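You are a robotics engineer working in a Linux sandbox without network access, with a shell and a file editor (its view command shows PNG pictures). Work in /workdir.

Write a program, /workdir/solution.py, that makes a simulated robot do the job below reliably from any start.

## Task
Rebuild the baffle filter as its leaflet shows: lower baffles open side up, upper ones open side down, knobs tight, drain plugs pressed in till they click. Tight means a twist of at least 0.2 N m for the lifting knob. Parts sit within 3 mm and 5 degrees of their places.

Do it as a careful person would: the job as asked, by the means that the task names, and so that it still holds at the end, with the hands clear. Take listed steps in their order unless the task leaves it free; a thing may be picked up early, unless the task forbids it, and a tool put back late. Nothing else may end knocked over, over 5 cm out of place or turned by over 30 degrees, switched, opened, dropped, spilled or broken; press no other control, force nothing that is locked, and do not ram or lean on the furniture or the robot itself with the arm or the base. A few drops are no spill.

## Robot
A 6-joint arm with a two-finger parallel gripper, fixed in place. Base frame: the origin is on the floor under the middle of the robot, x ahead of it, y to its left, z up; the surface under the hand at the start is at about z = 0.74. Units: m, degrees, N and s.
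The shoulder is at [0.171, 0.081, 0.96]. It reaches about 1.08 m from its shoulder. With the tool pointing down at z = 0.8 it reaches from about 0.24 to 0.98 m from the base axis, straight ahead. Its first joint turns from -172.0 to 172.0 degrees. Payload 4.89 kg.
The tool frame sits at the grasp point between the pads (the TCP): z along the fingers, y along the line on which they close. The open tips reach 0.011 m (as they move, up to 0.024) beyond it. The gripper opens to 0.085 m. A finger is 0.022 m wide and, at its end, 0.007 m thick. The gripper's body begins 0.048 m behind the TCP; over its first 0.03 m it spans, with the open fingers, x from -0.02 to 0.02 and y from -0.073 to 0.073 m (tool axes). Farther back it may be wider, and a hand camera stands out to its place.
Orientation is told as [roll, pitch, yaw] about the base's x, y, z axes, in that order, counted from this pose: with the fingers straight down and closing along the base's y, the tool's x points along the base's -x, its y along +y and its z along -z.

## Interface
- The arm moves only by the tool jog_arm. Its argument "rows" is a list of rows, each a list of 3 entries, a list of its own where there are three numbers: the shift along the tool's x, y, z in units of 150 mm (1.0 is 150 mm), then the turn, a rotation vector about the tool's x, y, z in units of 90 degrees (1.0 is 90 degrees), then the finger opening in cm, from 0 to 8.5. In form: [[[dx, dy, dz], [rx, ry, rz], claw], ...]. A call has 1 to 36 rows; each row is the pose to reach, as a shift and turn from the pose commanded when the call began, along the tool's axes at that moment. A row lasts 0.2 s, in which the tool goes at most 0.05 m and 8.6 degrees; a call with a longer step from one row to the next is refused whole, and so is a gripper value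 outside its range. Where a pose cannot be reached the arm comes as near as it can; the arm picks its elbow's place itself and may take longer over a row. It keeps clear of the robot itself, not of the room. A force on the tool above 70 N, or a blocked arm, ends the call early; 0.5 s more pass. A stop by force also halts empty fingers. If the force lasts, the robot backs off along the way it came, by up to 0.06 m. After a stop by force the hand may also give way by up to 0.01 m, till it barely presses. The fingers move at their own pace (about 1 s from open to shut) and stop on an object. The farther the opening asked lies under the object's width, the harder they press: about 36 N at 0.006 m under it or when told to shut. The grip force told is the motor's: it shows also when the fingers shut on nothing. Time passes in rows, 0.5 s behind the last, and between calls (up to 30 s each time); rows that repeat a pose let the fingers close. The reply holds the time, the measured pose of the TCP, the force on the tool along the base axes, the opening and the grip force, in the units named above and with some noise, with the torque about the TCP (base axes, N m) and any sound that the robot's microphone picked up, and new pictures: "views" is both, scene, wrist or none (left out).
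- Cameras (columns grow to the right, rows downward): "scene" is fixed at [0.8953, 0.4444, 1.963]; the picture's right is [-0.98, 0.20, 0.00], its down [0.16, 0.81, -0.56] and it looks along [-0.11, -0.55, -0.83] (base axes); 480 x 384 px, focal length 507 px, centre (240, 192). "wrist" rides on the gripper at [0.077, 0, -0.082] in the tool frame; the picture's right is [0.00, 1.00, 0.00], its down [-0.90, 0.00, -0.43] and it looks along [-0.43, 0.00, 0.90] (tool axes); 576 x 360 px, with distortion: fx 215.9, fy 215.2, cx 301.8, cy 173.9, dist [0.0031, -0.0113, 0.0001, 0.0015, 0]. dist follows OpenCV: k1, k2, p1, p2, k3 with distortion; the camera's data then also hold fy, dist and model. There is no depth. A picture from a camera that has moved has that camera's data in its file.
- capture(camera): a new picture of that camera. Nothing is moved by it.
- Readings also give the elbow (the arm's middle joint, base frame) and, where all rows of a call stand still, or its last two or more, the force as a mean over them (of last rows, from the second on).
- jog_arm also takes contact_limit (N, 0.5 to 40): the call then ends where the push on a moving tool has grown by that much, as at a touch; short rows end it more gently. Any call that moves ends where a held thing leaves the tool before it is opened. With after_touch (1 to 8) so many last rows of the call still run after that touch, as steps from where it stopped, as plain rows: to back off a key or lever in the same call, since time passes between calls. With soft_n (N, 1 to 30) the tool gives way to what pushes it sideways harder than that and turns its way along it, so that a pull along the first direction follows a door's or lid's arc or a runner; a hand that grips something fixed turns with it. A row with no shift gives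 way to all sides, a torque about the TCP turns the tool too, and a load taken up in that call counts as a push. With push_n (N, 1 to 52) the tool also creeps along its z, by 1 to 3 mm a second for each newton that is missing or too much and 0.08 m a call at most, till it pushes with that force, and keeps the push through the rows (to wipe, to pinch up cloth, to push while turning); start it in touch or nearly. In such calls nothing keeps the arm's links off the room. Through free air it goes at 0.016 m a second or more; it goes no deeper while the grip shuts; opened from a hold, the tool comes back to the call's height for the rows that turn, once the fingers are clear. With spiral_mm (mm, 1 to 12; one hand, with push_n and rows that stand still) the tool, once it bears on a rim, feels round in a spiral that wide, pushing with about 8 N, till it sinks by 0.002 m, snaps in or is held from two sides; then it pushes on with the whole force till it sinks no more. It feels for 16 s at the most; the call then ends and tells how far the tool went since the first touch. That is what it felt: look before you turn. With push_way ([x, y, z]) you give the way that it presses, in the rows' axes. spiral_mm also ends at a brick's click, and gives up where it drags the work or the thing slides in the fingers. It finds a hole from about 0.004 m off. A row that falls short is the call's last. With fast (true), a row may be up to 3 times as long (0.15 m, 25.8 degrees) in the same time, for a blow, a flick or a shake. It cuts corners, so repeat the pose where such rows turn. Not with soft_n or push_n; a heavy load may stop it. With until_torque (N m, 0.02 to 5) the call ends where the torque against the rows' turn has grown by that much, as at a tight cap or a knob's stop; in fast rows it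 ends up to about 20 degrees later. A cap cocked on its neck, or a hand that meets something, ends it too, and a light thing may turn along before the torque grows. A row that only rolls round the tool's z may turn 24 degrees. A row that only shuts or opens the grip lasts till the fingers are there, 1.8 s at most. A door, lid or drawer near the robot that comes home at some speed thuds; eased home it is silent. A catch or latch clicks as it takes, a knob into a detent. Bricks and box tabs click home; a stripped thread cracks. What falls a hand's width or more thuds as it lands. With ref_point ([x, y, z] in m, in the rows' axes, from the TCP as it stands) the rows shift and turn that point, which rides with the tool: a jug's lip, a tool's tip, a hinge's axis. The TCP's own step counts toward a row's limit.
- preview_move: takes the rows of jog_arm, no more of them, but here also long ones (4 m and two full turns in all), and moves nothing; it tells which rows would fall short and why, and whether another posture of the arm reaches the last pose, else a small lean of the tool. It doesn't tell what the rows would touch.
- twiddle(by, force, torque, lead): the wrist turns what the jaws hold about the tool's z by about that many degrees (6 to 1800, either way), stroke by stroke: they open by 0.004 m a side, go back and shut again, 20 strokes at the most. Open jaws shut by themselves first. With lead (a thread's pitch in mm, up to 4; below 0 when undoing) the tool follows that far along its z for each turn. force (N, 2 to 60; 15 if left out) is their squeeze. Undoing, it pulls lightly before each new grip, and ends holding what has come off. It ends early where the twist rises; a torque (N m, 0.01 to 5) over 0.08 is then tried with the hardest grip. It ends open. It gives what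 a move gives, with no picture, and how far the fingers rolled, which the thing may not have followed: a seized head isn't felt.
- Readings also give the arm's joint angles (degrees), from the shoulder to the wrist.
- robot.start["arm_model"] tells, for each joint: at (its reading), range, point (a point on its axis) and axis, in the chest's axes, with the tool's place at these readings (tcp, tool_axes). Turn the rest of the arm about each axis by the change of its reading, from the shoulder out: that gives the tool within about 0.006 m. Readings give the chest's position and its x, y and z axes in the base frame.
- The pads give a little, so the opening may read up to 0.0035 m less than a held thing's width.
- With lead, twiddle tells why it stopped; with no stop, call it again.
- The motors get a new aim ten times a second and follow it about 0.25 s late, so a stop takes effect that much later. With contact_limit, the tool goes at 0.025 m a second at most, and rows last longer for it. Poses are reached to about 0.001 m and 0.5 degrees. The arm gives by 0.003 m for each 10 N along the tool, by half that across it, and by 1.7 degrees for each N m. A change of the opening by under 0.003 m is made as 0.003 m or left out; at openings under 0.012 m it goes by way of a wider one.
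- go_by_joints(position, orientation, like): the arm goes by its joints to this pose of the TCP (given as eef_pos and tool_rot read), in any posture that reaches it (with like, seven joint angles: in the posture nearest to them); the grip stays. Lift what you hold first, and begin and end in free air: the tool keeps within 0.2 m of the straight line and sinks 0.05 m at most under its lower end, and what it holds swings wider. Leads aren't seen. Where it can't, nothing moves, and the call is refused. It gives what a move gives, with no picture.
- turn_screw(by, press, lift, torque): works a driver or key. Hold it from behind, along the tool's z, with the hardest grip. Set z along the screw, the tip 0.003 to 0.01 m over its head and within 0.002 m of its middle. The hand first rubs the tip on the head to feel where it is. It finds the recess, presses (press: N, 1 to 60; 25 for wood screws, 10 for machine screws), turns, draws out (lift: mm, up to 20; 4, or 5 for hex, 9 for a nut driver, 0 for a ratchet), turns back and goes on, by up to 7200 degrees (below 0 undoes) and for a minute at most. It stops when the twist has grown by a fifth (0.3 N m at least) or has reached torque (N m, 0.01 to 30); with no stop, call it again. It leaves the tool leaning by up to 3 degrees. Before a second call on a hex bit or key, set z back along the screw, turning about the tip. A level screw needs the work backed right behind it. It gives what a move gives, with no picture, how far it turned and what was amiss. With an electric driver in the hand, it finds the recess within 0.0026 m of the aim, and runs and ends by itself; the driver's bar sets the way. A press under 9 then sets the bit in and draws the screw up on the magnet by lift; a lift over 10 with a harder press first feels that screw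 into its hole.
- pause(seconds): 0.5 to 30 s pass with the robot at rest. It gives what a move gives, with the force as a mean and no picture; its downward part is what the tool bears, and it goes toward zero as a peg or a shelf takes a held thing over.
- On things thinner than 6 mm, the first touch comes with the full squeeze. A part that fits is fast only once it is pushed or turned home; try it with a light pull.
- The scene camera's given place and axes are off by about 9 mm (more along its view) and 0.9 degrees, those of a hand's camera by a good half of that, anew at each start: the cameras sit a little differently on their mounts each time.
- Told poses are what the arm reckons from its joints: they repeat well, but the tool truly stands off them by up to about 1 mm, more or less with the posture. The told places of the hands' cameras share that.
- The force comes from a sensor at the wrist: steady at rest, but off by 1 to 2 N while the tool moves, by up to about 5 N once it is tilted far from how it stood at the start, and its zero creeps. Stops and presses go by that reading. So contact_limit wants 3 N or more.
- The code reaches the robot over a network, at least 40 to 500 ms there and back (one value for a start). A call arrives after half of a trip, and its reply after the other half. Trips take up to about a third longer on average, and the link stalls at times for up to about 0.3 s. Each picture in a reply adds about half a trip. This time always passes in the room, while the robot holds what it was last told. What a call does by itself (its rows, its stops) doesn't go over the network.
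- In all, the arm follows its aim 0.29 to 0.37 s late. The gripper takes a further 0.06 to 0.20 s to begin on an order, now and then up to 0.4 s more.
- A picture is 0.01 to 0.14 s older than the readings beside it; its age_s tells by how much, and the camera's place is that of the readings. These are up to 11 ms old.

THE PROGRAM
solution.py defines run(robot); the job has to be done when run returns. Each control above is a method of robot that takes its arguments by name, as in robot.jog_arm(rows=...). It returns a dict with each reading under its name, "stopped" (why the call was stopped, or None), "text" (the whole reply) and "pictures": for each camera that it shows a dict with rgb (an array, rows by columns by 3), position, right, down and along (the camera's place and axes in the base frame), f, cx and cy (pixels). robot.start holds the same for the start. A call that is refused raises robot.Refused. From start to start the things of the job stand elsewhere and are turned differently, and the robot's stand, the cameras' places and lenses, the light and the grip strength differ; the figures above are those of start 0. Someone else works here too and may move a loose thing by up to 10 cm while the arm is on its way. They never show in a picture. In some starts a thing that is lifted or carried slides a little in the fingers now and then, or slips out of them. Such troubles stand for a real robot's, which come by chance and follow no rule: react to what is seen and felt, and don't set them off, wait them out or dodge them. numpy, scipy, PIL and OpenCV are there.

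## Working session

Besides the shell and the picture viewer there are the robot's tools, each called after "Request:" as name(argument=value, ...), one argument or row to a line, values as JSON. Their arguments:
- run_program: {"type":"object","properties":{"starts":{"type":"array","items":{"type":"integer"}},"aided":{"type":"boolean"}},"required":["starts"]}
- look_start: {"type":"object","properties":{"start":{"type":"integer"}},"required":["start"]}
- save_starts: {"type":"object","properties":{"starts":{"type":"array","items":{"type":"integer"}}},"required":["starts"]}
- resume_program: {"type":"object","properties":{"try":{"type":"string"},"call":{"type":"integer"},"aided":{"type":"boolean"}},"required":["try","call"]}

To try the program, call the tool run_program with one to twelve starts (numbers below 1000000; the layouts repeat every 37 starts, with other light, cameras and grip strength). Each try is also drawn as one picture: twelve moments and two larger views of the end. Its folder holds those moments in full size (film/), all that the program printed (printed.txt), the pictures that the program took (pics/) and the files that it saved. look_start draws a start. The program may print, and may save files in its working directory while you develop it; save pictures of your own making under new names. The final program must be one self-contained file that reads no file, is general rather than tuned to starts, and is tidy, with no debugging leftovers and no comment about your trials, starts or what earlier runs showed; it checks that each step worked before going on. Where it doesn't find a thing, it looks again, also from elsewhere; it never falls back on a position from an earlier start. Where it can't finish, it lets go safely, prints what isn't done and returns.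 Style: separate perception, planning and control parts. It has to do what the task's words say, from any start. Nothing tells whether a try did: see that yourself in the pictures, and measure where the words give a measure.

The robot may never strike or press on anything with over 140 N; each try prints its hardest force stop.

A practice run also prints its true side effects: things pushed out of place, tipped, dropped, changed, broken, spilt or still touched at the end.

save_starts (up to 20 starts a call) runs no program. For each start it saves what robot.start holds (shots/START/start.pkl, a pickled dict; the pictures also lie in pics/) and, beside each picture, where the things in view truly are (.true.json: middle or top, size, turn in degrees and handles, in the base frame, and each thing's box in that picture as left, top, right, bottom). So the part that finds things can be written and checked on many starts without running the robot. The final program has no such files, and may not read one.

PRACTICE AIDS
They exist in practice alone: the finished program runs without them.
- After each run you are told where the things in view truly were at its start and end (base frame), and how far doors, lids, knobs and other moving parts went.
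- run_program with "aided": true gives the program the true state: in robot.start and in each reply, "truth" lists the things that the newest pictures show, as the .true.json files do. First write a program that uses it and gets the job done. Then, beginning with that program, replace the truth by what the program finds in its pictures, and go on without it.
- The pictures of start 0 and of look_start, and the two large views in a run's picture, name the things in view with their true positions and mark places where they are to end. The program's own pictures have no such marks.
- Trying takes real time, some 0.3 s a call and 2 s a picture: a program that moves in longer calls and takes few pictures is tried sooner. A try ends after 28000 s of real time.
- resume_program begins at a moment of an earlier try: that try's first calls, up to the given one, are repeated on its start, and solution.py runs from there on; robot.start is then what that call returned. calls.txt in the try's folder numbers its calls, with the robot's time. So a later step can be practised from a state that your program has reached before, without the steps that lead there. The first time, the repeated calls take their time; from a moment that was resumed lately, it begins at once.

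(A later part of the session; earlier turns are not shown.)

```bash
cd /workdir && cat src/c_bench.py src/d_parts.py
```

```text
LEVEL = np.eye(3)


def level_prior(pose, height=0.05):
    """The prior for something that lies flat at a known height, anywhere near."""
    return Prior(pose, LEVEL, (50, 50, height), (0.01, 0.01, 10))


def mean_support(views, shape, pose, blockers=()):
    support = np.concatenate([edge_support(view, shape, pose, blockers)[1] for view in views])
    return support.mean() if len(support) >= 12 else 0.0


def twin_nearest(pose, like):
    return pose if pose[:3, 0] @ like[:3, 0] > 0 else pose @ spin("z", 180)


def find_bench(views, near, half_size, yaws):
    """The bench's pose from the blue mat, or None; its x points away from the robot."""
    maps = [TopView(view, near, half_size, 6 * MM) for view in views]
    blue = np.clip(sum(top.draw(-top.view.warmth) * top.seen for top in maps), -1, 1)
    scores, best_yaws = maps[0].search(blue, [(MAT_SIZE, 1), (MAT_SIZE + 0.07, -1)], yaws)
    if scores.max() < 0.5:
        return None
    bench = maps[0].best_pose(scores, best_yaws)
    bench = fit_pose(MAT, views, level_prior(bench), (10, 6, 4, 2.5, 1.5))
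    return bench if bench[:3, 0] @ bench[:3, 3] > 0 else bench @ spin("z", 180)


def find_frame(view, bench, shape=FRAME, like=None, blockers=()):
    """The frame's pose from its grey ring, or None.

    `like` is its earlier pose. At the first sighting there is none, and the pose takes up the camera's error.
    """
    top = TopView(view, bench @ shift(z=14 * MM), (0.36, 0.42), 3 * MM)
    layers = [((0.250, 0.125), -0.3), ((0.328, 0.204), 1), ((0.362, 0.238), -0.7)]
    scores, yaws = top.search((top.draw(view.grey) - 0.4) * top.seen, layers, range(0, 180, 3))
    rough = top.best_pose(scores, yaws) @ shift(z=-14 * MM)
    rough = rough if like is None else twin_nearest(rough, like)
    fits = []
    for nearer in (-0.05, -0.025, 0, 0.025, 0.05) if like is None else (0,):
        pose = shift(*(view.eye - rough[:3, 3]) * nearer) @ rough
        pose = slide(view, shape, pose, 18 * MM, 2 * MM, (-3, -1.5, 0, 1.5, 3), blockers)
        prior = Prior(pose, LEVEL, (50, 50, 10), (1, 1, 10)) if like is None else level_prior(pose)
        pose = fit_pose(shape, [view], prior, (4, 3, 2, 1.5), blockers)
        fits.append((mean_support([view], shape, pose, blockers), pose))
    support, pose = max(fits, key=lambda fit: fit[0])
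    return pose if support > 0.48 else None


class WristCamera:
    """Turns replies into views, and measures how the camera really sits on the hand."""

    def __init__(self, start):
        self.told_mount = inverse(tool_pose(start)) @ told_camera(start["pictures"]["wrist"])
        self.mount, self.calibrated = self.told_mount, False
        self.lens = View(start["pictures"]["wrist"], self.told_mount, Thing(hand_shape(FULLY_OPEN / MM), np.eye(4)))

    def view(self, reply):
        picture = reply["pictures"]["wrist"]
        tool = make_pose(reply["eef_pos"], (told_camera(picture) @ inverse(self.told_mount))[:3, :3])
        hand = Thing(hand_shape(round(reply["gripper_width"] / MM)), tool)
        view = View(picture, tool @ self.mount, hand)
        view.hand_margin = 2 if self.calibrated else 20
        return view

    def calibrate(self, views, sightings):
        """Fit the mount and the frame's pose to views of the frame; sightings are its poses view by view."""
        first = sightings[0]
        twins = [twin_nearest(pose, first) for pose in sightings]
        frame = shift(first[0, 3], first[1, 3], TABLE_HEIGHT + MAT_THICKNESS) @ spin("z", heading(first))
        priors = (level_prior(frame, height=0.3), Prior(self.told_mount, LEVEL, (8, 8, 8), (0.7, 0.7, 0.7)))
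        information = np.zeros((12, 12))
        information[:6, :6], information[6:, 6:] = map(prior_information, priors)
        found = [match_edges(view, FRAME, pose, 1.5) for view, pose in zip(views, twins)]
        alone = [mean_support([view], FRAME, pose) for view, pose in zip(views, twins)]
        for reach in (60, 20, 6, 2.5, 1.5, 1.5):
            if reach < 3:
                found = [match_edges(view, FRAME, frame, reach) for view in views]
            for _ in range(2):
                normal = information.copy()
                pull = information @ np.r_[step_between(frame, priors[0].pose), step_between(self.mount, self.told_mount)]
                for view, matches in zip(views, found):
                    points, misses, slopes = edge_misses(view, matches, frame)
                    tool_axes = view.hand.pose[:3, :3]
                    rows = np.c_[slopes, np.cross(points - frame[:3, 3], slopes),
                                 -slopes @ tool_axes, -np.cross(points - view.eye, slopes) @ tool_axes]
                    weighted = rows.T * robust_weights(matches, misses, reach)
                    normal, pull = normal + weighted @ rows, pull - weighted @ misses
                step = np.linalg.solve(normal, pull)
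                frame, self.mount = nudged(frame, step[:6]), nudged(self.mount, step[6:])
                for view in views:
                    view.move_camera(view.hand.pose @ self.mount)
        self.calibrated = all(mean_support([view], FRAME, frame) > best - 0.07 for view, best in zip(views, alone))
        return frame if self.calibrated else None


def settled(ground, shape, pose):
    """The pose lowered and tipped on the ground till its middle sinks no further."""
    for limit in (0.3, 0.2, 0.05):
        arms = shape.points @ pose[:3, :3].T
        arms = arms[arms[:, 2] < np.percentile(arms[:, 2], 60)]
        gaps = arms[:, 2] + pose[2, 3] - ground.height_under(arms + pose[:3, 3])
        lifts = np.c_[np.ones(len(arms)), arms[:, 1], -arms[:, 0]]
        rise, *tip = linprog([1, 0, 0], -lifts, gaps, bounds=[(None, None), (-limit, limit), (-limit, limit)]).x
        pose = nudged(pose, np.array([0, 0, rise, *tip, 0]))
        if np.abs(tip).max() < 0.01:
            break
    return pose


def ways_to_lie(kind, yaw):
    """The orientations in which a part can rest on a level top."""
    if kind.round:
        return [np.eye(4), spin("x", 180)] + [spin("z", turn) @ spin("y", 90) for turn in range(0, 360, 24)]
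    if kind is BAR:
        return [spin("z", yaw), spin("z", yaw + 180)]
    return [spin("z", yaw) @ spin("x", roll) for roll in (0, 180, 90, -90)]


def distinct(poses):
    kept = []
    for pose in poses:
        if all(abs(pose[2, 3] - other[2, 3]) > 1.5 * MM or turn_between(pose, other) > 4 for other in kept):
            kept.append(pose)
    return kept


# How well a picture bears a part out: a score, the share of its edges found and the share of its colour.
Likeness = namedtuple("Likeness", "score edges colour")


def in_sight(view, part):
    """The share of a part that lies inside the picture and clear of the hand."""
    return view.shows(view.project(carry(part.pose, part.shape.points))).mean()


def sharpness(view, part):
    """Pixels for each millimetre of level ground at the part."""
    ray = view.eye - part.position
    return view.focal[0] * MM * ray[2] / dot(ray, ray)


def hollowness(view, baffle):
    """From -1 for a baffle whose top is shaded evenly from side to side, as its back is, to 1 for a trough."""
    x, y = np.meshgrid(np.linspace(-0.07, 0.07, 36), np.linspace(-0.01, 0.01, 21), indexing="ij")
    top = np.sign(baffle.pose[2, 2]) * baffle.shape.size[2] / 2
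    pixels = view.project(carry(baffle.pose, np.dstack([x, y, np.full_like(x, top)])))
    pixels = pixels[view.shows(pixels.reshape(-1, 2)).reshape(x.shape).all(1)]
    light = view.sample(view.rgb.astype(np.float32), pixels).mean(2) if len(pixels) else np.zeros((0, 1))
    light = light[np.median(light, axis=1) < 235]
    if len(light) < 8:
        return 0.0
    profile = np.median(np.log(light + 6), axis=0)
    unevenness = np.std(profile - np.polyval(np.polyfit(y[0], profile, 1), y[0]))
    return np.clip(np.log2(unevenness / 0.009 + 1e-6), -1, 1)


def coloured_area(view, part):
    """Where a picture should have the part's own colour; the sides of long parts mirror the ground."""
    if part.kind.round:
        return view.silhouette([part])
    corners = carry(part.pose, box(-0.5, 0.5, -0.5, 0.5, -0.5, 0.5) * part.shape.size)
    upward = part.pose[:3, 1 + np.abs(part.pose[2, 1:3]).argmax()]
    return view.cover([corners[(corners - part.position) @ upward * upward[2] > 0]]) & view.silhouette([part])


def spread_out(view, points):
    """Weights by which points that fall on one spot of the picture count only once."""
    _, cell, crowd = np.unique(np.floor(view.project(points) / 2) @ (1, 4096), return_inverse=True, return_counts=True)
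    return 1 / crowd[cell]


def likeness(view, part, blockers=()):
    points, support = edge_support(view, part.shape, part.pose, blockers)
    inside = coloured_area(view, part) & (view.clear > 0)
    if len(points) < 8 or not inside.any():
        return Likeness(0, 0, 0)
    colour = getattr(view, part.kind.colour)[inside]
    score = (support - 0.35) @ spread_out(view, carry(part.pose, points)) + 0.15 * (colour - 0.5).sum()
    if part.kind is BAFFLE:
        upward = part.pose[2, 2]
        score += 25 * hollowness(view, part) * np.sign(upward) if abs(upward) > 0.5 else -25
    return Likeness(score, support.mean(), colour.mean())


def plausible(like):
    return like.edges > 0.45 and like.colour > 0.55 or like.edges > 0.37 and like.colour > 0.85


def resting_prior(kind, pose, uneven):
    if kind.round:
        return Prior(pose, LEVEL, (10, 10, 0.6), (5, 5, 30) if uneven else (1.5, 1.5, 30))
    if uneven:
        return Prior(pose, pose[:3, :3], (20, 20, 0.5), (1, 0.4, 10))
    return Prior(pose, LEVEL, (20, 20, 0.1), (0.05, 0.05, 10))


def identify(kind, views, spot, ground, blockers):
    """The part, resting as it best fits the views, that the first of them shows at a spot."""
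    view, shape = views[0], kind.shape
    ray = spot[:3, 3] - view.eye
    heights = ground.height_under(carry(spot, shape.points * ((2, 2, 1) if kind.round else (1.1, 1.5, 1))))
    low, high = heights.min(), min(heights.max(), ground.bench[2, 3] + 0.045)
    uneven = high - low > 2 * MM

    def on_level(way, level):
        heights = shape.points @ way[2, :3]
        shown = 0 if kind.round else heights.max()
        along = (level - heights.min() + shown - view.eye[2]) / ray[2]
        return make_pose(view.eye + ray * along - UP * shown, way[:3, :3])

    def slid(pose):
        return slide(view, shape, pose, 5 * MM, MM, (0,) if kind.round else (-2, 0, 2))

    def best(poses, count, views):
        def score(pose):
            return sum(likeness(each, Thing(shape, pose, kind), blockers).score for each in views)
        return sorted(poses, key=score)[-count:]

    guesses = best([slid(on_level(way, (low + high) / 2)) for way in ways_to_lie(kind, heading(spot))], 4, views[:1])
    if uneven:
        nudges = [shift(x * 3 * MM, y * 3 * MM) for x, y in ((1, 0), (-1, 0), (0, 1), (0, -1))]
        starts = [nudge @ shift(*ray * (level - (low + high) / 2) / ray[2]) @ guess
                  for guess, level, nudge in product(guesses, (low, high), nudges)]
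        guesses = best([slid(pose) for pose in distinct(settled(ground, shape, pose) for pose in starts)], 8, views)

    def fitted(pose):
        return fit_pose(shape, views, resting_prior(kind, pose, uneven), (3, 2, 1.5), blockers)

    fits = best(map(fitted, guesses), 1, views)
    if kind is BAFFLE:
        fits += [fitted(start) for pose in (fits[0], fits[0] @ spin("x", 180)) for start in (pose, slid(pose))]
    return Thing(shape, best(fits, 1, views)[0], kind, tuple(views))


def spots_of(kind, view, bench, explained):
    """Level poses at which the picture has a patch of the part's colour and size, the best first."""
    height, cell = (9 * MM, 2 * MM) if kind.round else (12 * MM, 3 * MM)
    top = TopView(view, bench @ shift(*TABLE_MIDDLE, height), TABLE_SIZE / 2 - 8 * MM, cell)
    open_ground = top.seen & (top.draw(explained) < 0.5) & (np.linalg.norm(top.points - view.eye, axis=2) < 0.55)
    evidence = (top.draw(getattr(view, kind.colour)) - 0.3) * open_ground
    size = kind.shape.size[:2]
    if kind.round:
        scores, yaws = top.search(evidence, [(size * 0.8, 1), (size * 1.5, 0), (size * 2.2, -0.8)], [0])
    else:
        scores, yaws = top.search(evidence, [(size, 1), (size + 0.02, -0.5)], range(0, 180, 4))
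    for _ in range(kind.count + 2):
        if scores.max() < 0.45:
            return
        spot = top.best_pose(scores, yaws)
        yield spot
        away = np.abs(carry(inverse(spot), top.points)[..., :2])
        scores[(away < size * 0.8).all(2)] = 0


def held_support(view, kind, pose):
    """How well a view bears out a part in the jaws: its edges, the ends as much as the middle, and its colour."""
    points, support = edge_support(view, kind.shape, pose)
    weights = spread_out(view, carry(pose, points))
    ends = np.abs(points[:, 0]) > kind.shape.size[0] / 2 - 9 * MM
    groups = [weights] if kind.round else [weights * ends, weights * ~ends]
    colour = getattr(view, kind.colour)[view.silhouette([Thing(kind.shape, pose)]) & (view.clear > 0)]
    return np.mean([support @ group / (group.sum() + 2) for group in groups]) * (0.5 + colour.sum() / (2 * colour.size + 1))


def measure_held(view, kind, held):
    """The pose of the part in the jaws, in the tool's axes, when it was last at `held`; and its edge support."""
    tool, shape = view.hand.pose, kind.shape
    pads = tool @ shift(z=0.02)

    def best(pose, xs=(0,), ys=(0,), zs=(0,), pitches=(0,), yaws=(0,)):
        x, y, z, pitch, yaw = np.array(list(product(xs, ys, zs, pitches, yaws))).T
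        poses = pads @ shift(x * MM, y * MM, z * MM) @ spin("y", pitch) @ spin("z", yaw) @ inverse(pads) @ pose
        return poses[edge_scores(view, shape, pose, poses).argmax()]

    def fitted(start, doubt):
        start = best(start, ys=np.arange(-1.5, 1.6, 0.25), yaws=[0] if kind.round else np.arange(-1, 1.1, 0.25))
        prior = Prior(start, tool[:3, :3], (1, 0.3, 0.5), (0.5, 1.5, 0.3))
        pose = fit_pose(shape, [view], prior, (2.5, 1.5, 1.5))
        return held_support(view, kind, pose) - doubt, pose

    fits = [fitted(tool @ held, 0)]
    near = best(fits[0][1], xs=range(-10, 11), zs=range(-2, 9), pitches=range(-14, 15, 2))
    fits.append(fitted(near, 0.06))
    if not kind.round and max(fits[0][0], fits[1][0]) < 0.55:
        for middle in range(-90, 91, 20):
            far = best(pads @ shift(middle * MM) @ inverse(pads) @ fits[0][1], xs=range(-10, 11), pitches=range(-6, 7))
            fits.append(fitted(far, 0.08))
    support, pose = max(fits, key=lambda fit: fit[0])
    return inverse(tool) @ pose, support


def well_measured(part):
    """A tilted part or one at a step needs two views from different sides."""
    tilt = angle_between(part.pose[:3, 2], UP)
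    level = abs(tilt - 90 * round(tilt / 90)) < (8 if part.kind.round else 1.5)
    sights = np.array([view.eye for view in part.views] or [UP]) - part.position
    return level or angle_between(sights, sights[0]).max() > 15


class Stock:
    """What is known of the bench: the frame, the seats that are filled and the parts that lie loose."""

    def __init__(self, bench, frame):
        self.bench, self.frame = bench, Thing(FRAME, frame)
        self.loose, self.filled = [], []

    @property
    def assembly(self):
        """The frame and the parts that are in it."""
        return [self.frame] + [Thing(seat.kind.shape, self.frame.pose @ seat.poses[0]) for seat in self.filled]

    def terrain(self, without=None):
        others = [part for part in self.loose if part is not without]
        return Terrain(self.bench, [Thing(HOLDERS, self.bench), *self.assembly, *others])

    def suited(self, seat):
        """The loose parts that can fill a seat; a baffle has to lie the right way up for it."""
        upward = seat.poses[0, 2, 2]
        return [part for part in self.loose if part.kind is seat.kind and (part.kind.round or part.pose[2, 2] * upward > 0.5)]

    def track_frame(self, view, held=()):
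        """Fit the frame anew where it was last seen. Tells whether it is still there."""
        blockers = [*self.assembly[1:], *held]
        fits = []
        for start in (self.frame.pose, slide(view, FRAME, self.frame.pose, 6 * MM, 1.5 * MM, (-1, 0, 1), blockers)):
            prior = Prior(self.frame.pose, LEVEL, (2, 2, 0.2), (0.05, 0.05, 0.5))
            pose = fit_pose(FRAME, [view], prior, (3, 2, 1.5), blockers, start)
            fits.append((mean_support([view], FRAME, pose, blockers) - 0.03 * len(fits), pose))
        support, pose = max(fits, key=lambda fit: fit[0])
        if support > 0.4:
            self.frame.pose = shift(pose[0, 3], pose[1, 3], self.frame.pose[2, 3]) @ spin("z", heading(pose))
        return support > 0.4

    def refind_frame(self, view, held=()):
        """Look for the frame, with what is in it, all over the mat. Tells whether it was found."""
        into_frame = inverse(self.frame.pose)
        whole = Shape([carry(into_frame @ thing.pose, corners) / MM for thing in self.assembly
                       for corners in thing.shape.corners], spacing=2.5)
        pose = find_frame(view, self.bench, whole, self.frame.pose, held)
        if pose is not None:
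            self.frame.pose = pose
        return pose is not None

    def shows_seated(self, view, seat, height=0):
        """Whether the view shows a part in this seat, or standing this much above it."""
        kind, blockers = seat.kind, [thing for thing, other in zip(self.assembly, [None, *self.filled]) if other is not seat]
        place = raised(self.frame.pose @ seat.poses[0], height)
        pose = fit_pose(kind.shape, [view], Prior(place, LEVEL, (0.7, 0.7, 2), (2, 2, 1)), (4, 3, 2, 1.5), blockers)
        like = likeness(view, Thing(kind.shape, pose, kind), blockers)
        return like.edges > 0.35 and distance(pose, place) < 2.7 * MM and angle_between(pose[:3, 2], place[:3, 2]) < 5

    def measure(self, part, view, ground):
        """Fit a loose part anew where it was last seen. Tells whether it is still there."""
        top, blockers = 0 if part.kind.round else part.shape.size[2] / 2, self.assembly
        spot = make_pose(part.position + UP * top) @ spin("z", heading(part.pose))
        fits = [identify(part.kind, views, spot, ground, blockers) for views in ([view], [view, *part.views[:2]])]
        alone, joint = (likeness(view, fit, blockers) for fit in fits)
        fit, like = (fits[1], joint) if joint.edges > alone.edges - 0.15 else (fits[0], alone)
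        if plausible(like):
            part.pose, part.views = fit.pose, fit.views
        return plausible(like)

    def update(self, view, target=None):
        """Take in a view: check the parts that it should show, measure the target, add parts that are new."""
        blockers = self.assembly
        ground = Terrain(self.bench, blockers)
        for part in list(self.loose):
            sharper = sharpness(view, part) / max((sharpness(earlier, part) for earlier in part.views), default=0.1)
            due = in_sight(view, part) > 0.8 and sharper > 0.6 and (
                sharper > 1.15 or not plausible(likeness(view, part, blockers)))
            if (due or part is target) and not self.measure(part, view, ground):
                self.loose.remove(part)
        explained = view.silhouette([Thing(LEAFLET, self.bench), *blockers, *self.loose], 1)
        for kind in (BAR, BAFFLE, KNOB, PLUG):
            for spot in spots_of(kind, view, self.bench, explained):
                part = identify(kind, [view], spot, ground, blockers)
                outline = view.silhouette([part], 1)
                if plausible(likeness(view, part, blockers)) and explained[outline].mean() < 0.45:
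                    explained = explained | outline
                    if in_sight(view, part) > (0.9 if kind.round else 0.65) and sharpness(view, part) > 0.35:
                        self.loose.append(part)
```

```bash
cd /workdir && cat src/b_view.py; cat hooks/dbg.py hooks/rec.py; cat dv.py; cat build.sh
```

```text
# =====================================================================================
# Perception
# =====================================================================================

MAT_WARMTH, WOOD_WARMTH = -0.66, 0.52    # log(red / blue) of mat and table; the parts are near 0


def told_camera(picture):
    left, _, right = np.linalg.svd(np.stack([picture[axis] for axis in ("right", "down", "along")], 1))
    return make_pose(picture["position"], left @ right)


class View:
    """A picture with the pose of its camera. A wrist view also knows the hand in front of the lens."""

    def __init__(self, picture, camera, hand=None):
        self.rgb, self.camera, self.hand = picture["rgb"], camera, hand
        self.focal = np.array([picture["f"], picture.get("fy", picture["f"])])
        self.centre = np.array([picture["cx"], picture["cy"]]) - 0.5
        self.distortion = np.array(picture.get("dist", np.zeros(5)), float)
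        self.hand_margin = 4

    @property
    def eye(self):
        return self.camera[:3, 3]

    def move_camera(self, camera, hand_margin=4):
        self.camera, self.hand_margin = camera, hand_margin
        self.__dict__.pop("clear", None)

    def project(self, points):
        """Pixels of points in the base frame; what the lens cannot see lands far outside."""
        local = (points - self.eye) @ self.camera[:3, :3]
        depth = np.maximum(local[..., 2], 1e-4)
        x, y = local[..., 0] / depth, local[..., 1] / depth
        k1, k2, p1, p2, k3 = self.distortion
        r2 = x * x + y * y
        inner = np.minimum(r2, 3.5)
        gain = 1 + inner * (k1 + inner * (k2 + inner * k3))
        u = x * gain + 2 * p1 * x * y * inner / np.maximum(r2, 1e-12) + p2 * (inner + 2 * np.minimum(x * x, 3.5))
        v = y * gain + 2 * p2 * x * y * inner / np.maximum(r2, 1e-12) + p1 * (inner + 2 * np.minimum(y * y, 3.5))
        return np.clip(np.stack([u, v], -1) * self.focal + self.centre, -5000, 5000)

    def sample(self, image, pixels):
        """An image of this view's size, read at a table of pixels."""
        pixels = pixels.astype(np.float32)
        return cv2.remap(image, pixels[..., 0], pixels[..., 1], cv2.INTER_LINEAR)

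    def shows(self, pixels):
        """Which pixels lie inside the picture and clear of the hand."""
        return self.sample(self.clear, pixels[None])[0] > 0.99 if len(pixels) else np.zeros(0, bool)

    def cover(self, solids, grow=0):
        """The mask of convex solids, each given by points on it."""
        mask = np.zeros(self.rgb.shape[:2], np.uint8)
        for points in solids:
            points = points[(points - self.eye) @ self.camera[:3, 2] > 5 * MM]
            if len(points) > 2:
                hull = cv2.convexHull(np.round(self.project(points) * 8).astype(np.int32))
                cv2.fillConvexPoly(mask, hull, 1, shift=3)
        disc = cv2.getStructuringElement(cv2.MORPH_ELLIPSE, (2 * grow + 1, 2 * grow + 1))
        return cv2.dilate(mask, disc) > 0

    def silhouette(self, things, grow=0):
        return self.cover([carry(thing.pose, outline) for thing in things for outline in thing.shape.outlines], grow)

    @cached_property
    def clear(self):
        clear = np.zeros(self.rgb.shape[:2], np.float32)
        clear[3:-3, 3:-3] = 1
        if self.hand is not None:
            clear[self.silhouette([self.hand], self.hand_margin)] = 0
        return clear

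    @cached_property
    def smooth(self):
        """The picture on a scale that gives dark and bright edges a like weight."""
        return 10 * np.sqrt(cv2.GaussianBlur(self.rgb.astype(np.float32), (0, 0), 0.7) + 10)

    @cached_property
    def grain(self):
        slope = np.linalg.norm(self.smooth[:, 1:] - self.smooth[:, :-1], axis=2)
        return float(np.median(slope))

    @cached_property
    def slopes(self):
        """Products xx, 2xy and yy of the picture's slopes, in units of its grain."""
        x, y = (cv2.Sobel(self.smooth, -1, *order, scale=1 / 8 / self.grain) for order in ((1, 0), (0, 1)))
        return np.dstack([dot(x, x), 2 * dot(x, y), dot(y, y)])

    @cached_property
    def logs(self):
        return np.log(cv2.GaussianBlur(self.rgb.astype(np.float32), (0, 0), 0.9) + 6)

    @cached_property
    def warmth(self):
        """Red over blue with the colour cast taken out: -1 on the mat, 0 on grey, 1 on the table."""
        warmth = self.logs[..., 0] - self.logs[..., 2]
        few = warmth[::4, ::4]
        casts = np.r_[few[few < MAT_WARMTH / 2] - MAT_WARMTH, few[few > WOOD_WARMTH / 2] - WOOD_WARMTH, 0]
        warmth = warmth - np.median(casts)
        return warmth / np.where(warmth < 0, -MAT_WARMTH, WOOD_WARMTH)

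    @cached_property
    def grey(self):
        """How surely each pixel is neither mat nor table (0 to 1)."""
        return np.clip((0.7 - np.abs(self.warmth)) / 0.35, 0, 1)

    @cached_property
    def red(self):
        """How surely each pixel is red (0 to 1)."""
        red, green, blue = self.logs.transpose(2, 0, 1)
        return np.clip((red - green - np.abs(green - blue) - 0.15) / 0.3, 0, 1)

    @cached_property
    def contrast(self):
        """How much brighter each pixel is than the mat or table around it (log)."""
        light, ground = self.logs.mean(2), (1 - self.grey) * self.clear + 1e-4
        return light - cv2.blur(light * ground, (61, 61)) / cv2.blur(ground, (61, 61))

    @cached_property
    def solid_grey(self):
        """Grey without the thin seam between mat and table."""
        return cv2.morphologyEx(self.grey, cv2.MORPH_OPEN, np.ones((5, 5), np.uint8))

    @cached_property
    def pale(self):
        return self.solid_grey * np.clip((self.contrast + 0.45) / 0.25, 0, 1)

    @cached_property
    def dark(self):
        dull = self.solid_grey * np.clip((0.5 - self.contrast) / 0.25, 0, 1)
        return np.maximum(dull, np.clip((-self.contrast - 0.25) / 0.6, 0, 1)) * (1 - self.red)


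# Edge samples of a shape (own axes) with the picture edges found next to them.
Matches = namedtuple("Matches", "points pixels normals strength")

# What is known of a pose beforehand: spreads of shift and turn along the given axes.
Prior = namedtuple("Prior", "pose axes shift turn")


def edges_in_sight(view, shape, pose, blockers):
    """The edge samples that the view shows (own axes), their pixels and their directions in the picture."""
    index = shape.visible(carry(inverse(pose), view.eye))
    points = carry(pose, shape.points[index])
    pixels = view.project(points)
    along = view.project(points + shape.tangents[index] @ pose[:3, :3].T * 0.1 * MM) - pixels
    keep = np.flatnonzero(view.shows(pixels) & (np.linalg.norm(along, axis=1) > 0.01))
    for thing in blockers:
        keep = keep[~thing.hides(points[keep], view.eye)]
    return shape.points[index[keep]], pixels[keep], unit(along[keep])


def edge_scores(view, shape, pose, poses, blockers=()):
    """For each of the poses near `pose`, how much picture edge lies under the shape's edges (0 to 1)."""
    points, _, along = edges_in_sight(view, shape, pose, blockers)
    if not len(points):
        return np.zeros(len(poses))
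    every = len(points) // 400 + 1
    points, (x, y) = points[::every], along[::every].T
    pixels = view.project(points @ poses[:, :3, :3].transpose(0, 2, 1) + poses[:, None, :3, 3])
    across = np.sqrt(np.abs(dot(view.sample(view.slopes, pixels), np.stack([y * y, -x * y, x * x], -1))))
    return (across / (across + 3)).mean(1)


def slide(view, shape, pose, span, stride, yaws=(0,), blockers=()):
    """The pose, shifted and turned in the level plane, that has the most picture edges under its own."""
    steps = np.arange(-(span // stride), span // stride + 1) * stride
    poses = np.array([nudged(pose, np.array([0, 0, 0, 0, 0, yaw])) for yaw in np.radians(yaws)])
    poses = (shift(steps[:, None], steps).reshape(-1, 1, 4, 4) @ poses).reshape(-1, 4, 4)
    scores = edge_scores(view, shape, pose, poses, blockers)
    return poses[scores.argmax()] if scores.any() else pose


def match_edges(view, shape, pose, reach, blockers=()):
    """For each edge sample in sight, the most likely picture edge within reach (pixels) across it."""
    points, pixels, along = edges_in_sight(view, shape, pose, blockers)
    normals = along[:, ::-1] * (-1, 1)
    if not len(points):
        return Matches(points, pixels, normals, np.zeros(0))
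    offsets = np.arange(-reach - 1, reach + 1.01, 0.5)
    across = pixels[:, None] + offsets[:, None] * normals[:, None]
    profile = sum(view.sample(view.smooth, across + side * along[:, None]) for side in (-1, 0, 1)) / 3
    slope = np.linalg.norm(profile[:, 2:] - profile[:, :-2], axis=2) / view.grain
    offsets, inner = offsets[2:-2], slope[:, 1:-1]
    peaks = (inner >= slope[:, :-2]) & (inner > slope[:, 2:])
    merit = peaks * np.sqrt(inner) * np.exp(-(offsets / reach) ** 2)
    best, rows = merit.argmax(1), np.arange(len(points))
    before, peak, after = (slope[rows, best + k] for k in range(3))
    found = offsets[best] + 0.25 * np.clip((before - after) / np.minimum(before - 2 * peak + after, -1e-6), -1, 1)
    strength = np.clip((peak - 1.3) / 2, 0, 1) * (merit.max(1) > 0)
    return Matches(points, pixels + normals * found[:, None], normals, strength)


def edge_misses(view, matches, pose):
    """How far (pixels) each sample lies off its edge, and how that changes as the sample shifts."""
    points = carry(pose, matches.points)
    misses = dot(view.project(points) - matches.pixels, matches.normals)
    local = (points - view.eye) @ view.camera[:3, :3]
    pull = matches.normals * view.focal / local[:, 2:]
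    slopes = np.c_[pull, -dot(pull, local[:, :2]) / local[:, 2]] @ view.camera[:3, :3].T
    return points, misses, slopes


def robust_weights(matches, misses, reach):
    return matches.strength / (1 + (3 * misses / reach) ** 2)


def prior_information(prior):
    axes = np.kron(np.eye(2), prior.axes)
    return axes @ np.diag(np.r_[np.array(prior.shift) * MM, np.radians(prior.turn)] ** -2.0) @ axes.T


def fit_pose(shape, views, prior, reaches=(4, 2.5, 1.5), blockers=(), start=None):
    """The pose that lays the shape's edges onto the pictures' edges."""
    pose, information = prior.pose if start is None else start, prior_information(prior)
    for reach in reaches:
        found = [(view, match_edges(view, shape, pose, reach, blockers)) for view in views]
        for _ in range(3):
            normal, pull = information.copy(), information @ step_between(pose, prior.pose)
            for view, matches in found:
                points, misses, slopes = edge_misses(view, matches, pose)
                rows = np.c_[slopes, np.cross(points - pose[:3, 3], slopes)]
                weighted = rows.T * robust_weights(matches, misses, reach)
                normal, pull = normal + weighted @ rows, pull - weighted @ misses
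            pose = nudged(pose, np.linalg.solve(normal, pull))
    return pose


def edge_support(view, shape, pose, blockers=()):
    """The edge samples in sight (own axes) and how well a picture edge bears each one out (0 to 1)."""
    matches = match_edges(view, shape, pose, 2, blockers)
    misses = edge_misses(view, matches, pose)[1]
    return matches.points, matches.strength * np.exp(-(misses / 1.1) ** 2)


class TopView:
    """A view redrawn as a map of one level plane."""

    def __init__(self, view, centre, half_size, cell):
        self.view, self.centre, self.cell = view, centre, cell
        x, y = (np.arange(-half, half, cell) for half in half_size)
        self.local = np.stack(np.broadcast_arrays(x[None], y[:, None], 0.0), -1)
        self.points = carry(centre, self.local)
        self.pixels = view.project(self.points)
        self.seen = self.draw(view.clear) > 0.99

    def draw(self, image):
        return self.view.sample(image.astype(np.float32), self.pixels)

    def rectangle(self, size, yaw, radius):
        """A rectangle about the middle of a square stamp."""
        offsets = np.arange(-radius, radius + 1) * self.cell
        cos, sin = np.cos(np.radians(yaw)), np.sin(np.radians(yaw))
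        along, across = offsets * cos + offsets[:, None] * sin, offsets[:, None] * cos - offsets * sin
        inside = np.minimum(size[0] / 2 - np.abs(along), size[1] / 2 - np.abs(across))
        return np.clip(inside / self.cell + 0.5, 0, 1).astype(np.float32)

    def search(self, evidence, layers, yaws):
        """Best score and yaw, cell by cell, of a stamp made of nested (size, weight) rectangles.

        Each weight is spread over the part of its rectangle that the one before leaves free.
        """
        radius = int(np.hypot(*layers[-1][0]) / 2 / self.cell) + 1
        best, best_yaw = np.full(evidence.shape, -np.inf), np.zeros(evidence.shape)
        for yaw in yaws:
            stamp, inner = 0, 0
            for size, weight in layers:
                outer = self.rectangle(size, yaw, radius)
                stamp, inner = stamp + (outer - inner) * weight / (outer - inner).sum(), outer
            score = cv2.filter2D(evidence.astype(np.float32), -1, stamp, borderType=cv2.BORDER_CONSTANT)
            best_yaw[score > best] = yaw
            best = np.maximum(best, score)
        return best, best_yaw

    def best_pose(self, scores, yaws):
        cell = np.unravel_index(scores.argmax(), scores.shape)
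        return self.centre @ shift(*self.local[cell]) @ spin("z", yaws[cell])

# ---- development tracing ----
_run=run; _T=open('trace.txt','w'); _R=[None]
def _say(*a): print(f"{_R[0].n}/{_A[0].reading['time_s']:.0f}" if _A[0] else '',*a,file=_T,flush=True)
_A=[None]
def _wrap(owner,name,fmt):
    g=globals(); fn=getattr(owner,name) if owner else g[name]
    def w(*a,**k):
        try: r=fn(*a,**k)
        except Exception as e: _say(name,'RAISED',type(e).__name__,str(e)[:150]); raise
        try:
            t=fmt(r,*a,**k)
            if t is not None: _say(name,t)
        except Exception as e: _say(name,'fmt',repr(e))
        return r
    if owner: setattr(owner,name,w)
    else: g[name]=w
def _mm(v): return np.round(np.asarray(v)*1000,1).tolist()
def _v(v): return ','.join(f'{x:.1f}'.replace('-0.0','0').replace('0.0','0') if abs(x)<.05 else f'{x:.1f}' for x in v)
def _d(a,b,axes=np.eye(3)):
    s=step_between(a,b); return f"d {_v(s[:3]@axes*1000)} r {_v(np.degrees(s[3:]@axes))}"
def _p(p): return f"{p.kind.name[:6]}{np.round(p.position*1000).astype(int).tolist()}/{angle_between(p.pose[:3,2],UP):.0f}"
_ai=Arm.__init__
def _init(s,r): _ai(s,r); _A[0]=s
Arm.__init__=_init
_wrap(Scout,'survey',lambda r,s:' '.join(map(_p,s.stock.loose))+f" frame {_mm(s.stock.frame.position)} {heading(s.stock.frame.pose):.2f} in bench {_mm(carry(inverse(s.stock.bench),s.stock.frame.position))}")
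_wrap(Scout,'search',lambda r,s,seat,near:' '.join(map(_p,s.stock.loose)))
_wrap(Fitter,'approach',lambda m,s,mv,seat:f"{seat.name} {_p(m.part)} {'STAGE ' if m.seat is None else ''}lean {angle_between(m.grasp.tool[:3,2],-UP):.0f}>{angle_between(m.tool[:3,2],-UP):.0f} w{m.grasp.width*1000:.0f}+{(m.grasp.opening-m.grasp.width)*1000:.0f} cost {m.cost:.1f}")
_wrap(Fitter,'pick',lambda r,s,m:f"w {s.arm.width*1000:.1f} {_d(m.grasp.held,s.held.pose)}")
_wrap(None,'measure_held',lambda r,v,k,h:f"{_d(h,r[0])} s{r[1]:.2f}")
_ms=mean_support; _S=[]
def mean_support(*a,**k): r=_ms(*a,**k); _S.append(r); return r
_tf=Stock.track_frame
def _track(s,*a):
    b=s.frame.pose; r=_tf(s,*a); _say('frame',r,_d(b,s.frame.pose),np.round(_S[-2:],2)); return r
Stock.track_frame=_track
_lk=likeness; _L=[None]
def likeness(v,p,b=()): r=_lk(v,p,b); _L[0]=(r,p); return r
_wrap(Stock,'shows_seated',lambda r,s,v,seat,h=0:f"{r} {_d(raised(s.frame.pose@seat.poses[0],h),_L[0][1].pose,s.frame.pose[:3,:3])} e{_L[0][0].edges:.2f} c{_L[0][0].colour:.2f}")
_wrap(Arm,'feel',lambda r,s,poses,f:f"{r} left {_v((poses[-1][:3,3]-s.tool[:3,3])*1000)} F {_v(s.reading['force'])}")
_wrap(Arm,'push',lambda r,s,f:repr(r))
_tw=Arm.twist; _TQ=[]
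def _twist(s,d): r=_tw(s,d); _TQ.append(f"{r:.2f}"+('' if d else '*')); return r
Arm.twist=_twist
def _tq(r,s): t=' '.join(_TQ); _TQ.clear(); return f"{r} {t}"
_wrap(Fitter,'tightens',_tq)
_wrap(Arm,'wind',lambda r,s,to,op,advance=0,**k:(f"{s.roll:.0f} {(r or '')[:50]}" if r else None))
_wrap(Arm,'jog',lambda r,s,rows,**k:(f"heard {r['heard']}" if r.get('heard') else (r['stopped'][:120] if r['stopped'] and 'contact_limit' not in k and 'until_torque' not in k else None)))
for _n in ('fit','set_down','free_hand','insert','screw_on'): _wrap(Fitter,_n,lambda r,*a:None)
_fh=Fitter.free_hand; _N=[0]
def _free(s):
    _N[0]+=1
    if _N[0]>5: raise Stuck('dev limit')
    return _fh(s)
Fitter.free_hand=_free
def run(robot):
    _R[0]=robot=_Rec(robot)
    _run(robot); _say('end')


# ---- development recorder ----
import pickle as _pk, time as _tm
class _Rec:
    def __init__(s,robot): s._r=robot; s.start=robot.start; s.Refused=robot.Refused; s.n=0; s.f=open('log.pkl','wb'); _pk.dump(('start',{},robot.start),s.f)
    def __getattr__(s,name):
        fn=getattr(s._r,name)
        def call(**kw):
            r=fn(**kw); s.n+=1; _pk.dump((name,kw,r),s.f); s.f.flush(); return r
        return call
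from prog import *
import pickle,glob,time,json,sys
np.set_printoptions(precision=4,suppress=True,linewidth=200)
def load(f): return pickle.load(open(f,'rb'))
def canvas(view,s=2,g=0.7): return cv2.resize(((view.rgb[:,:,::-1]/255.)**g*255).astype('uint8'),None,fx=s,fy=s,interpolation=cv2.INTER_CUBIC)
def draw(img,view,shape,pose,col=(0,255,0),r=1):
    s=img.shape[0]/view.rgb.shape[0]
    i=shape.visible(carry(inverse(pose),view.eye)); uv=view.project(carry(pose,shape.points[i]))
    for u in (uv+.5)*s-.5: cv2.circle(img,tuple(np.round(u).astype(int)),r,col,-1)
    return img
def outline(img,mask,col=(0,0,255)):
    m=cv2.resize(mask.astype('uint8'),img.shape[1::-1],interpolation=cv2.INTER_NEAREST); cs,_=cv2.findContours(m,cv2.RETR_LIST,cv2.CHAIN_APPROX_NONE); cv2.drawContours(img,cs,-1,col,1); return img
def sheet(ims,cols,out='v/a.png'):
    H=max(i.shape[0] for i in ims);W=max(i.shape[1] for i in ims)
    ims=[cv2.copyMakeBorder(i,0,H-i.shape[0],0,W-i.shape[1],cv2.BORDER_CONSTANT) for i in ims]
    while len(ims)%cols: ims.append(np.zeros_like(ims[0]))
    cv2.imwrite('/workdir/'+out,np.vstack([np.hstack(ims[i:i+cols]) for i in range(0,len(ims),cols)]))
def tool_of(r): return make_pose(r['eef_pos'],Rotation.from_euler('xyz',r['tool_rot'],degrees=True).as_matrix())@FINGERS_DOWN
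def true_bench(s):
    T=json.load(open(f'/workdir/shots/{s%37}/pics/000_scene.true.json'))['things']
    up=[t for t in T if t['name']=='baffle' and t['tilt']==180]
    c=np.mean([t['centre'] for t in up],0); yaw=(up[0]['yaw']+270)%180-90
    f=shift(*c)@spin('z',yaw)@shift(-0.036,0.3,-0.007)
    return f@shift(0.0657),f@spin('z',90),T
def log(d):
    f=open(glob.glob('/workdir/runs/'+d+'*/log.pkl')[0] if not d.endswith('.pkl') else d,'rb'); o=[]
    while True:
        try: o.append(pickle.load(f))
        except EOFError: return o
import os
def dataset(name):
    """calibrated views of a run: cam, bench, frame, views, truth"""
    L=log(name); s=int(name.split('start')[1]); cam=WristCamera(L[0][2]); bench,frame,T=true_bench(s)
    cf=f'/workdir/v/mount_{name}.npy'
    if not os.path.exists(cf):
        V=[cam.view(r) for n,k,r in L[:4]]; F=[find_frame(v,bench) for v in V]; ok=[i for i in range(4) if F[i] is not None]
        fr=cam.calibrate([V[i] for i in ok],[F[i] for i in ok]); np.save(cf,np.stack([cam.mount,fr]))
    cam.mount,fr=np.load(cf); cam.calibrated=True
    return cam,bench,fr,[cam.view(r) for n,k,r in L if r.get('pictures',{}).get('wrist')],T
SETS=['009_start0','009_start2']+[f'010_start{s}' for s in (40, 41, 43, 45, 48, 54, 59, 65, 66, 69)]
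def crop(im,view,p,half=40):
    s=im.shape[0]/360; u=(view.project(np.array(p))+.5)*s
    return cv2.getRectSubPix(im,(int(2*half*s),int(2*half*s)),(float(u[0]),float(u[1])))
NM={BAFFLE:'baffle',BAR:'keeper bar',KNOB:'lifting knob',PLUG:'drain plug'}
def true_stock(s,rng=None):
    bench,frame,T=true_bench(s); st=Stock(bench,frame); g=Terrain(bench,[st.frame])
    for t in T:
        kind=[k for k in NM if NM[k]==t['name']]
        if not kind: continue
        kind=kind[0]; c=np.array(t['centre'])
        if kind.round:
            yaw=t['yaw'] if rng is None else rng.uniform(0,360)
            p=make_pose(c)@spin('z',yaw)@spin('y',t['tilt'])@shift(z=.0045)
        else:
            p=make_pose(c)@spin('z',t['yaw']+(90 if kind is BAFFLE else 0))@spin('x',180*(t['tilt']>90))
            if 3<t['tilt']<90: p=settled(g,kind.shape,p)
        st.loose.append(Thing(kind.shape,p,kind))
    return st
#!/bin/bash
cd /workdir; cat src/[a-y]_*.py > prog.py
if [ "$1" = final ]; then cp prog.py solution.py; elif [ -n "$1" ]; then cat prog.py hooks/rec.py hooks/$1.py > solution.py; fi
```

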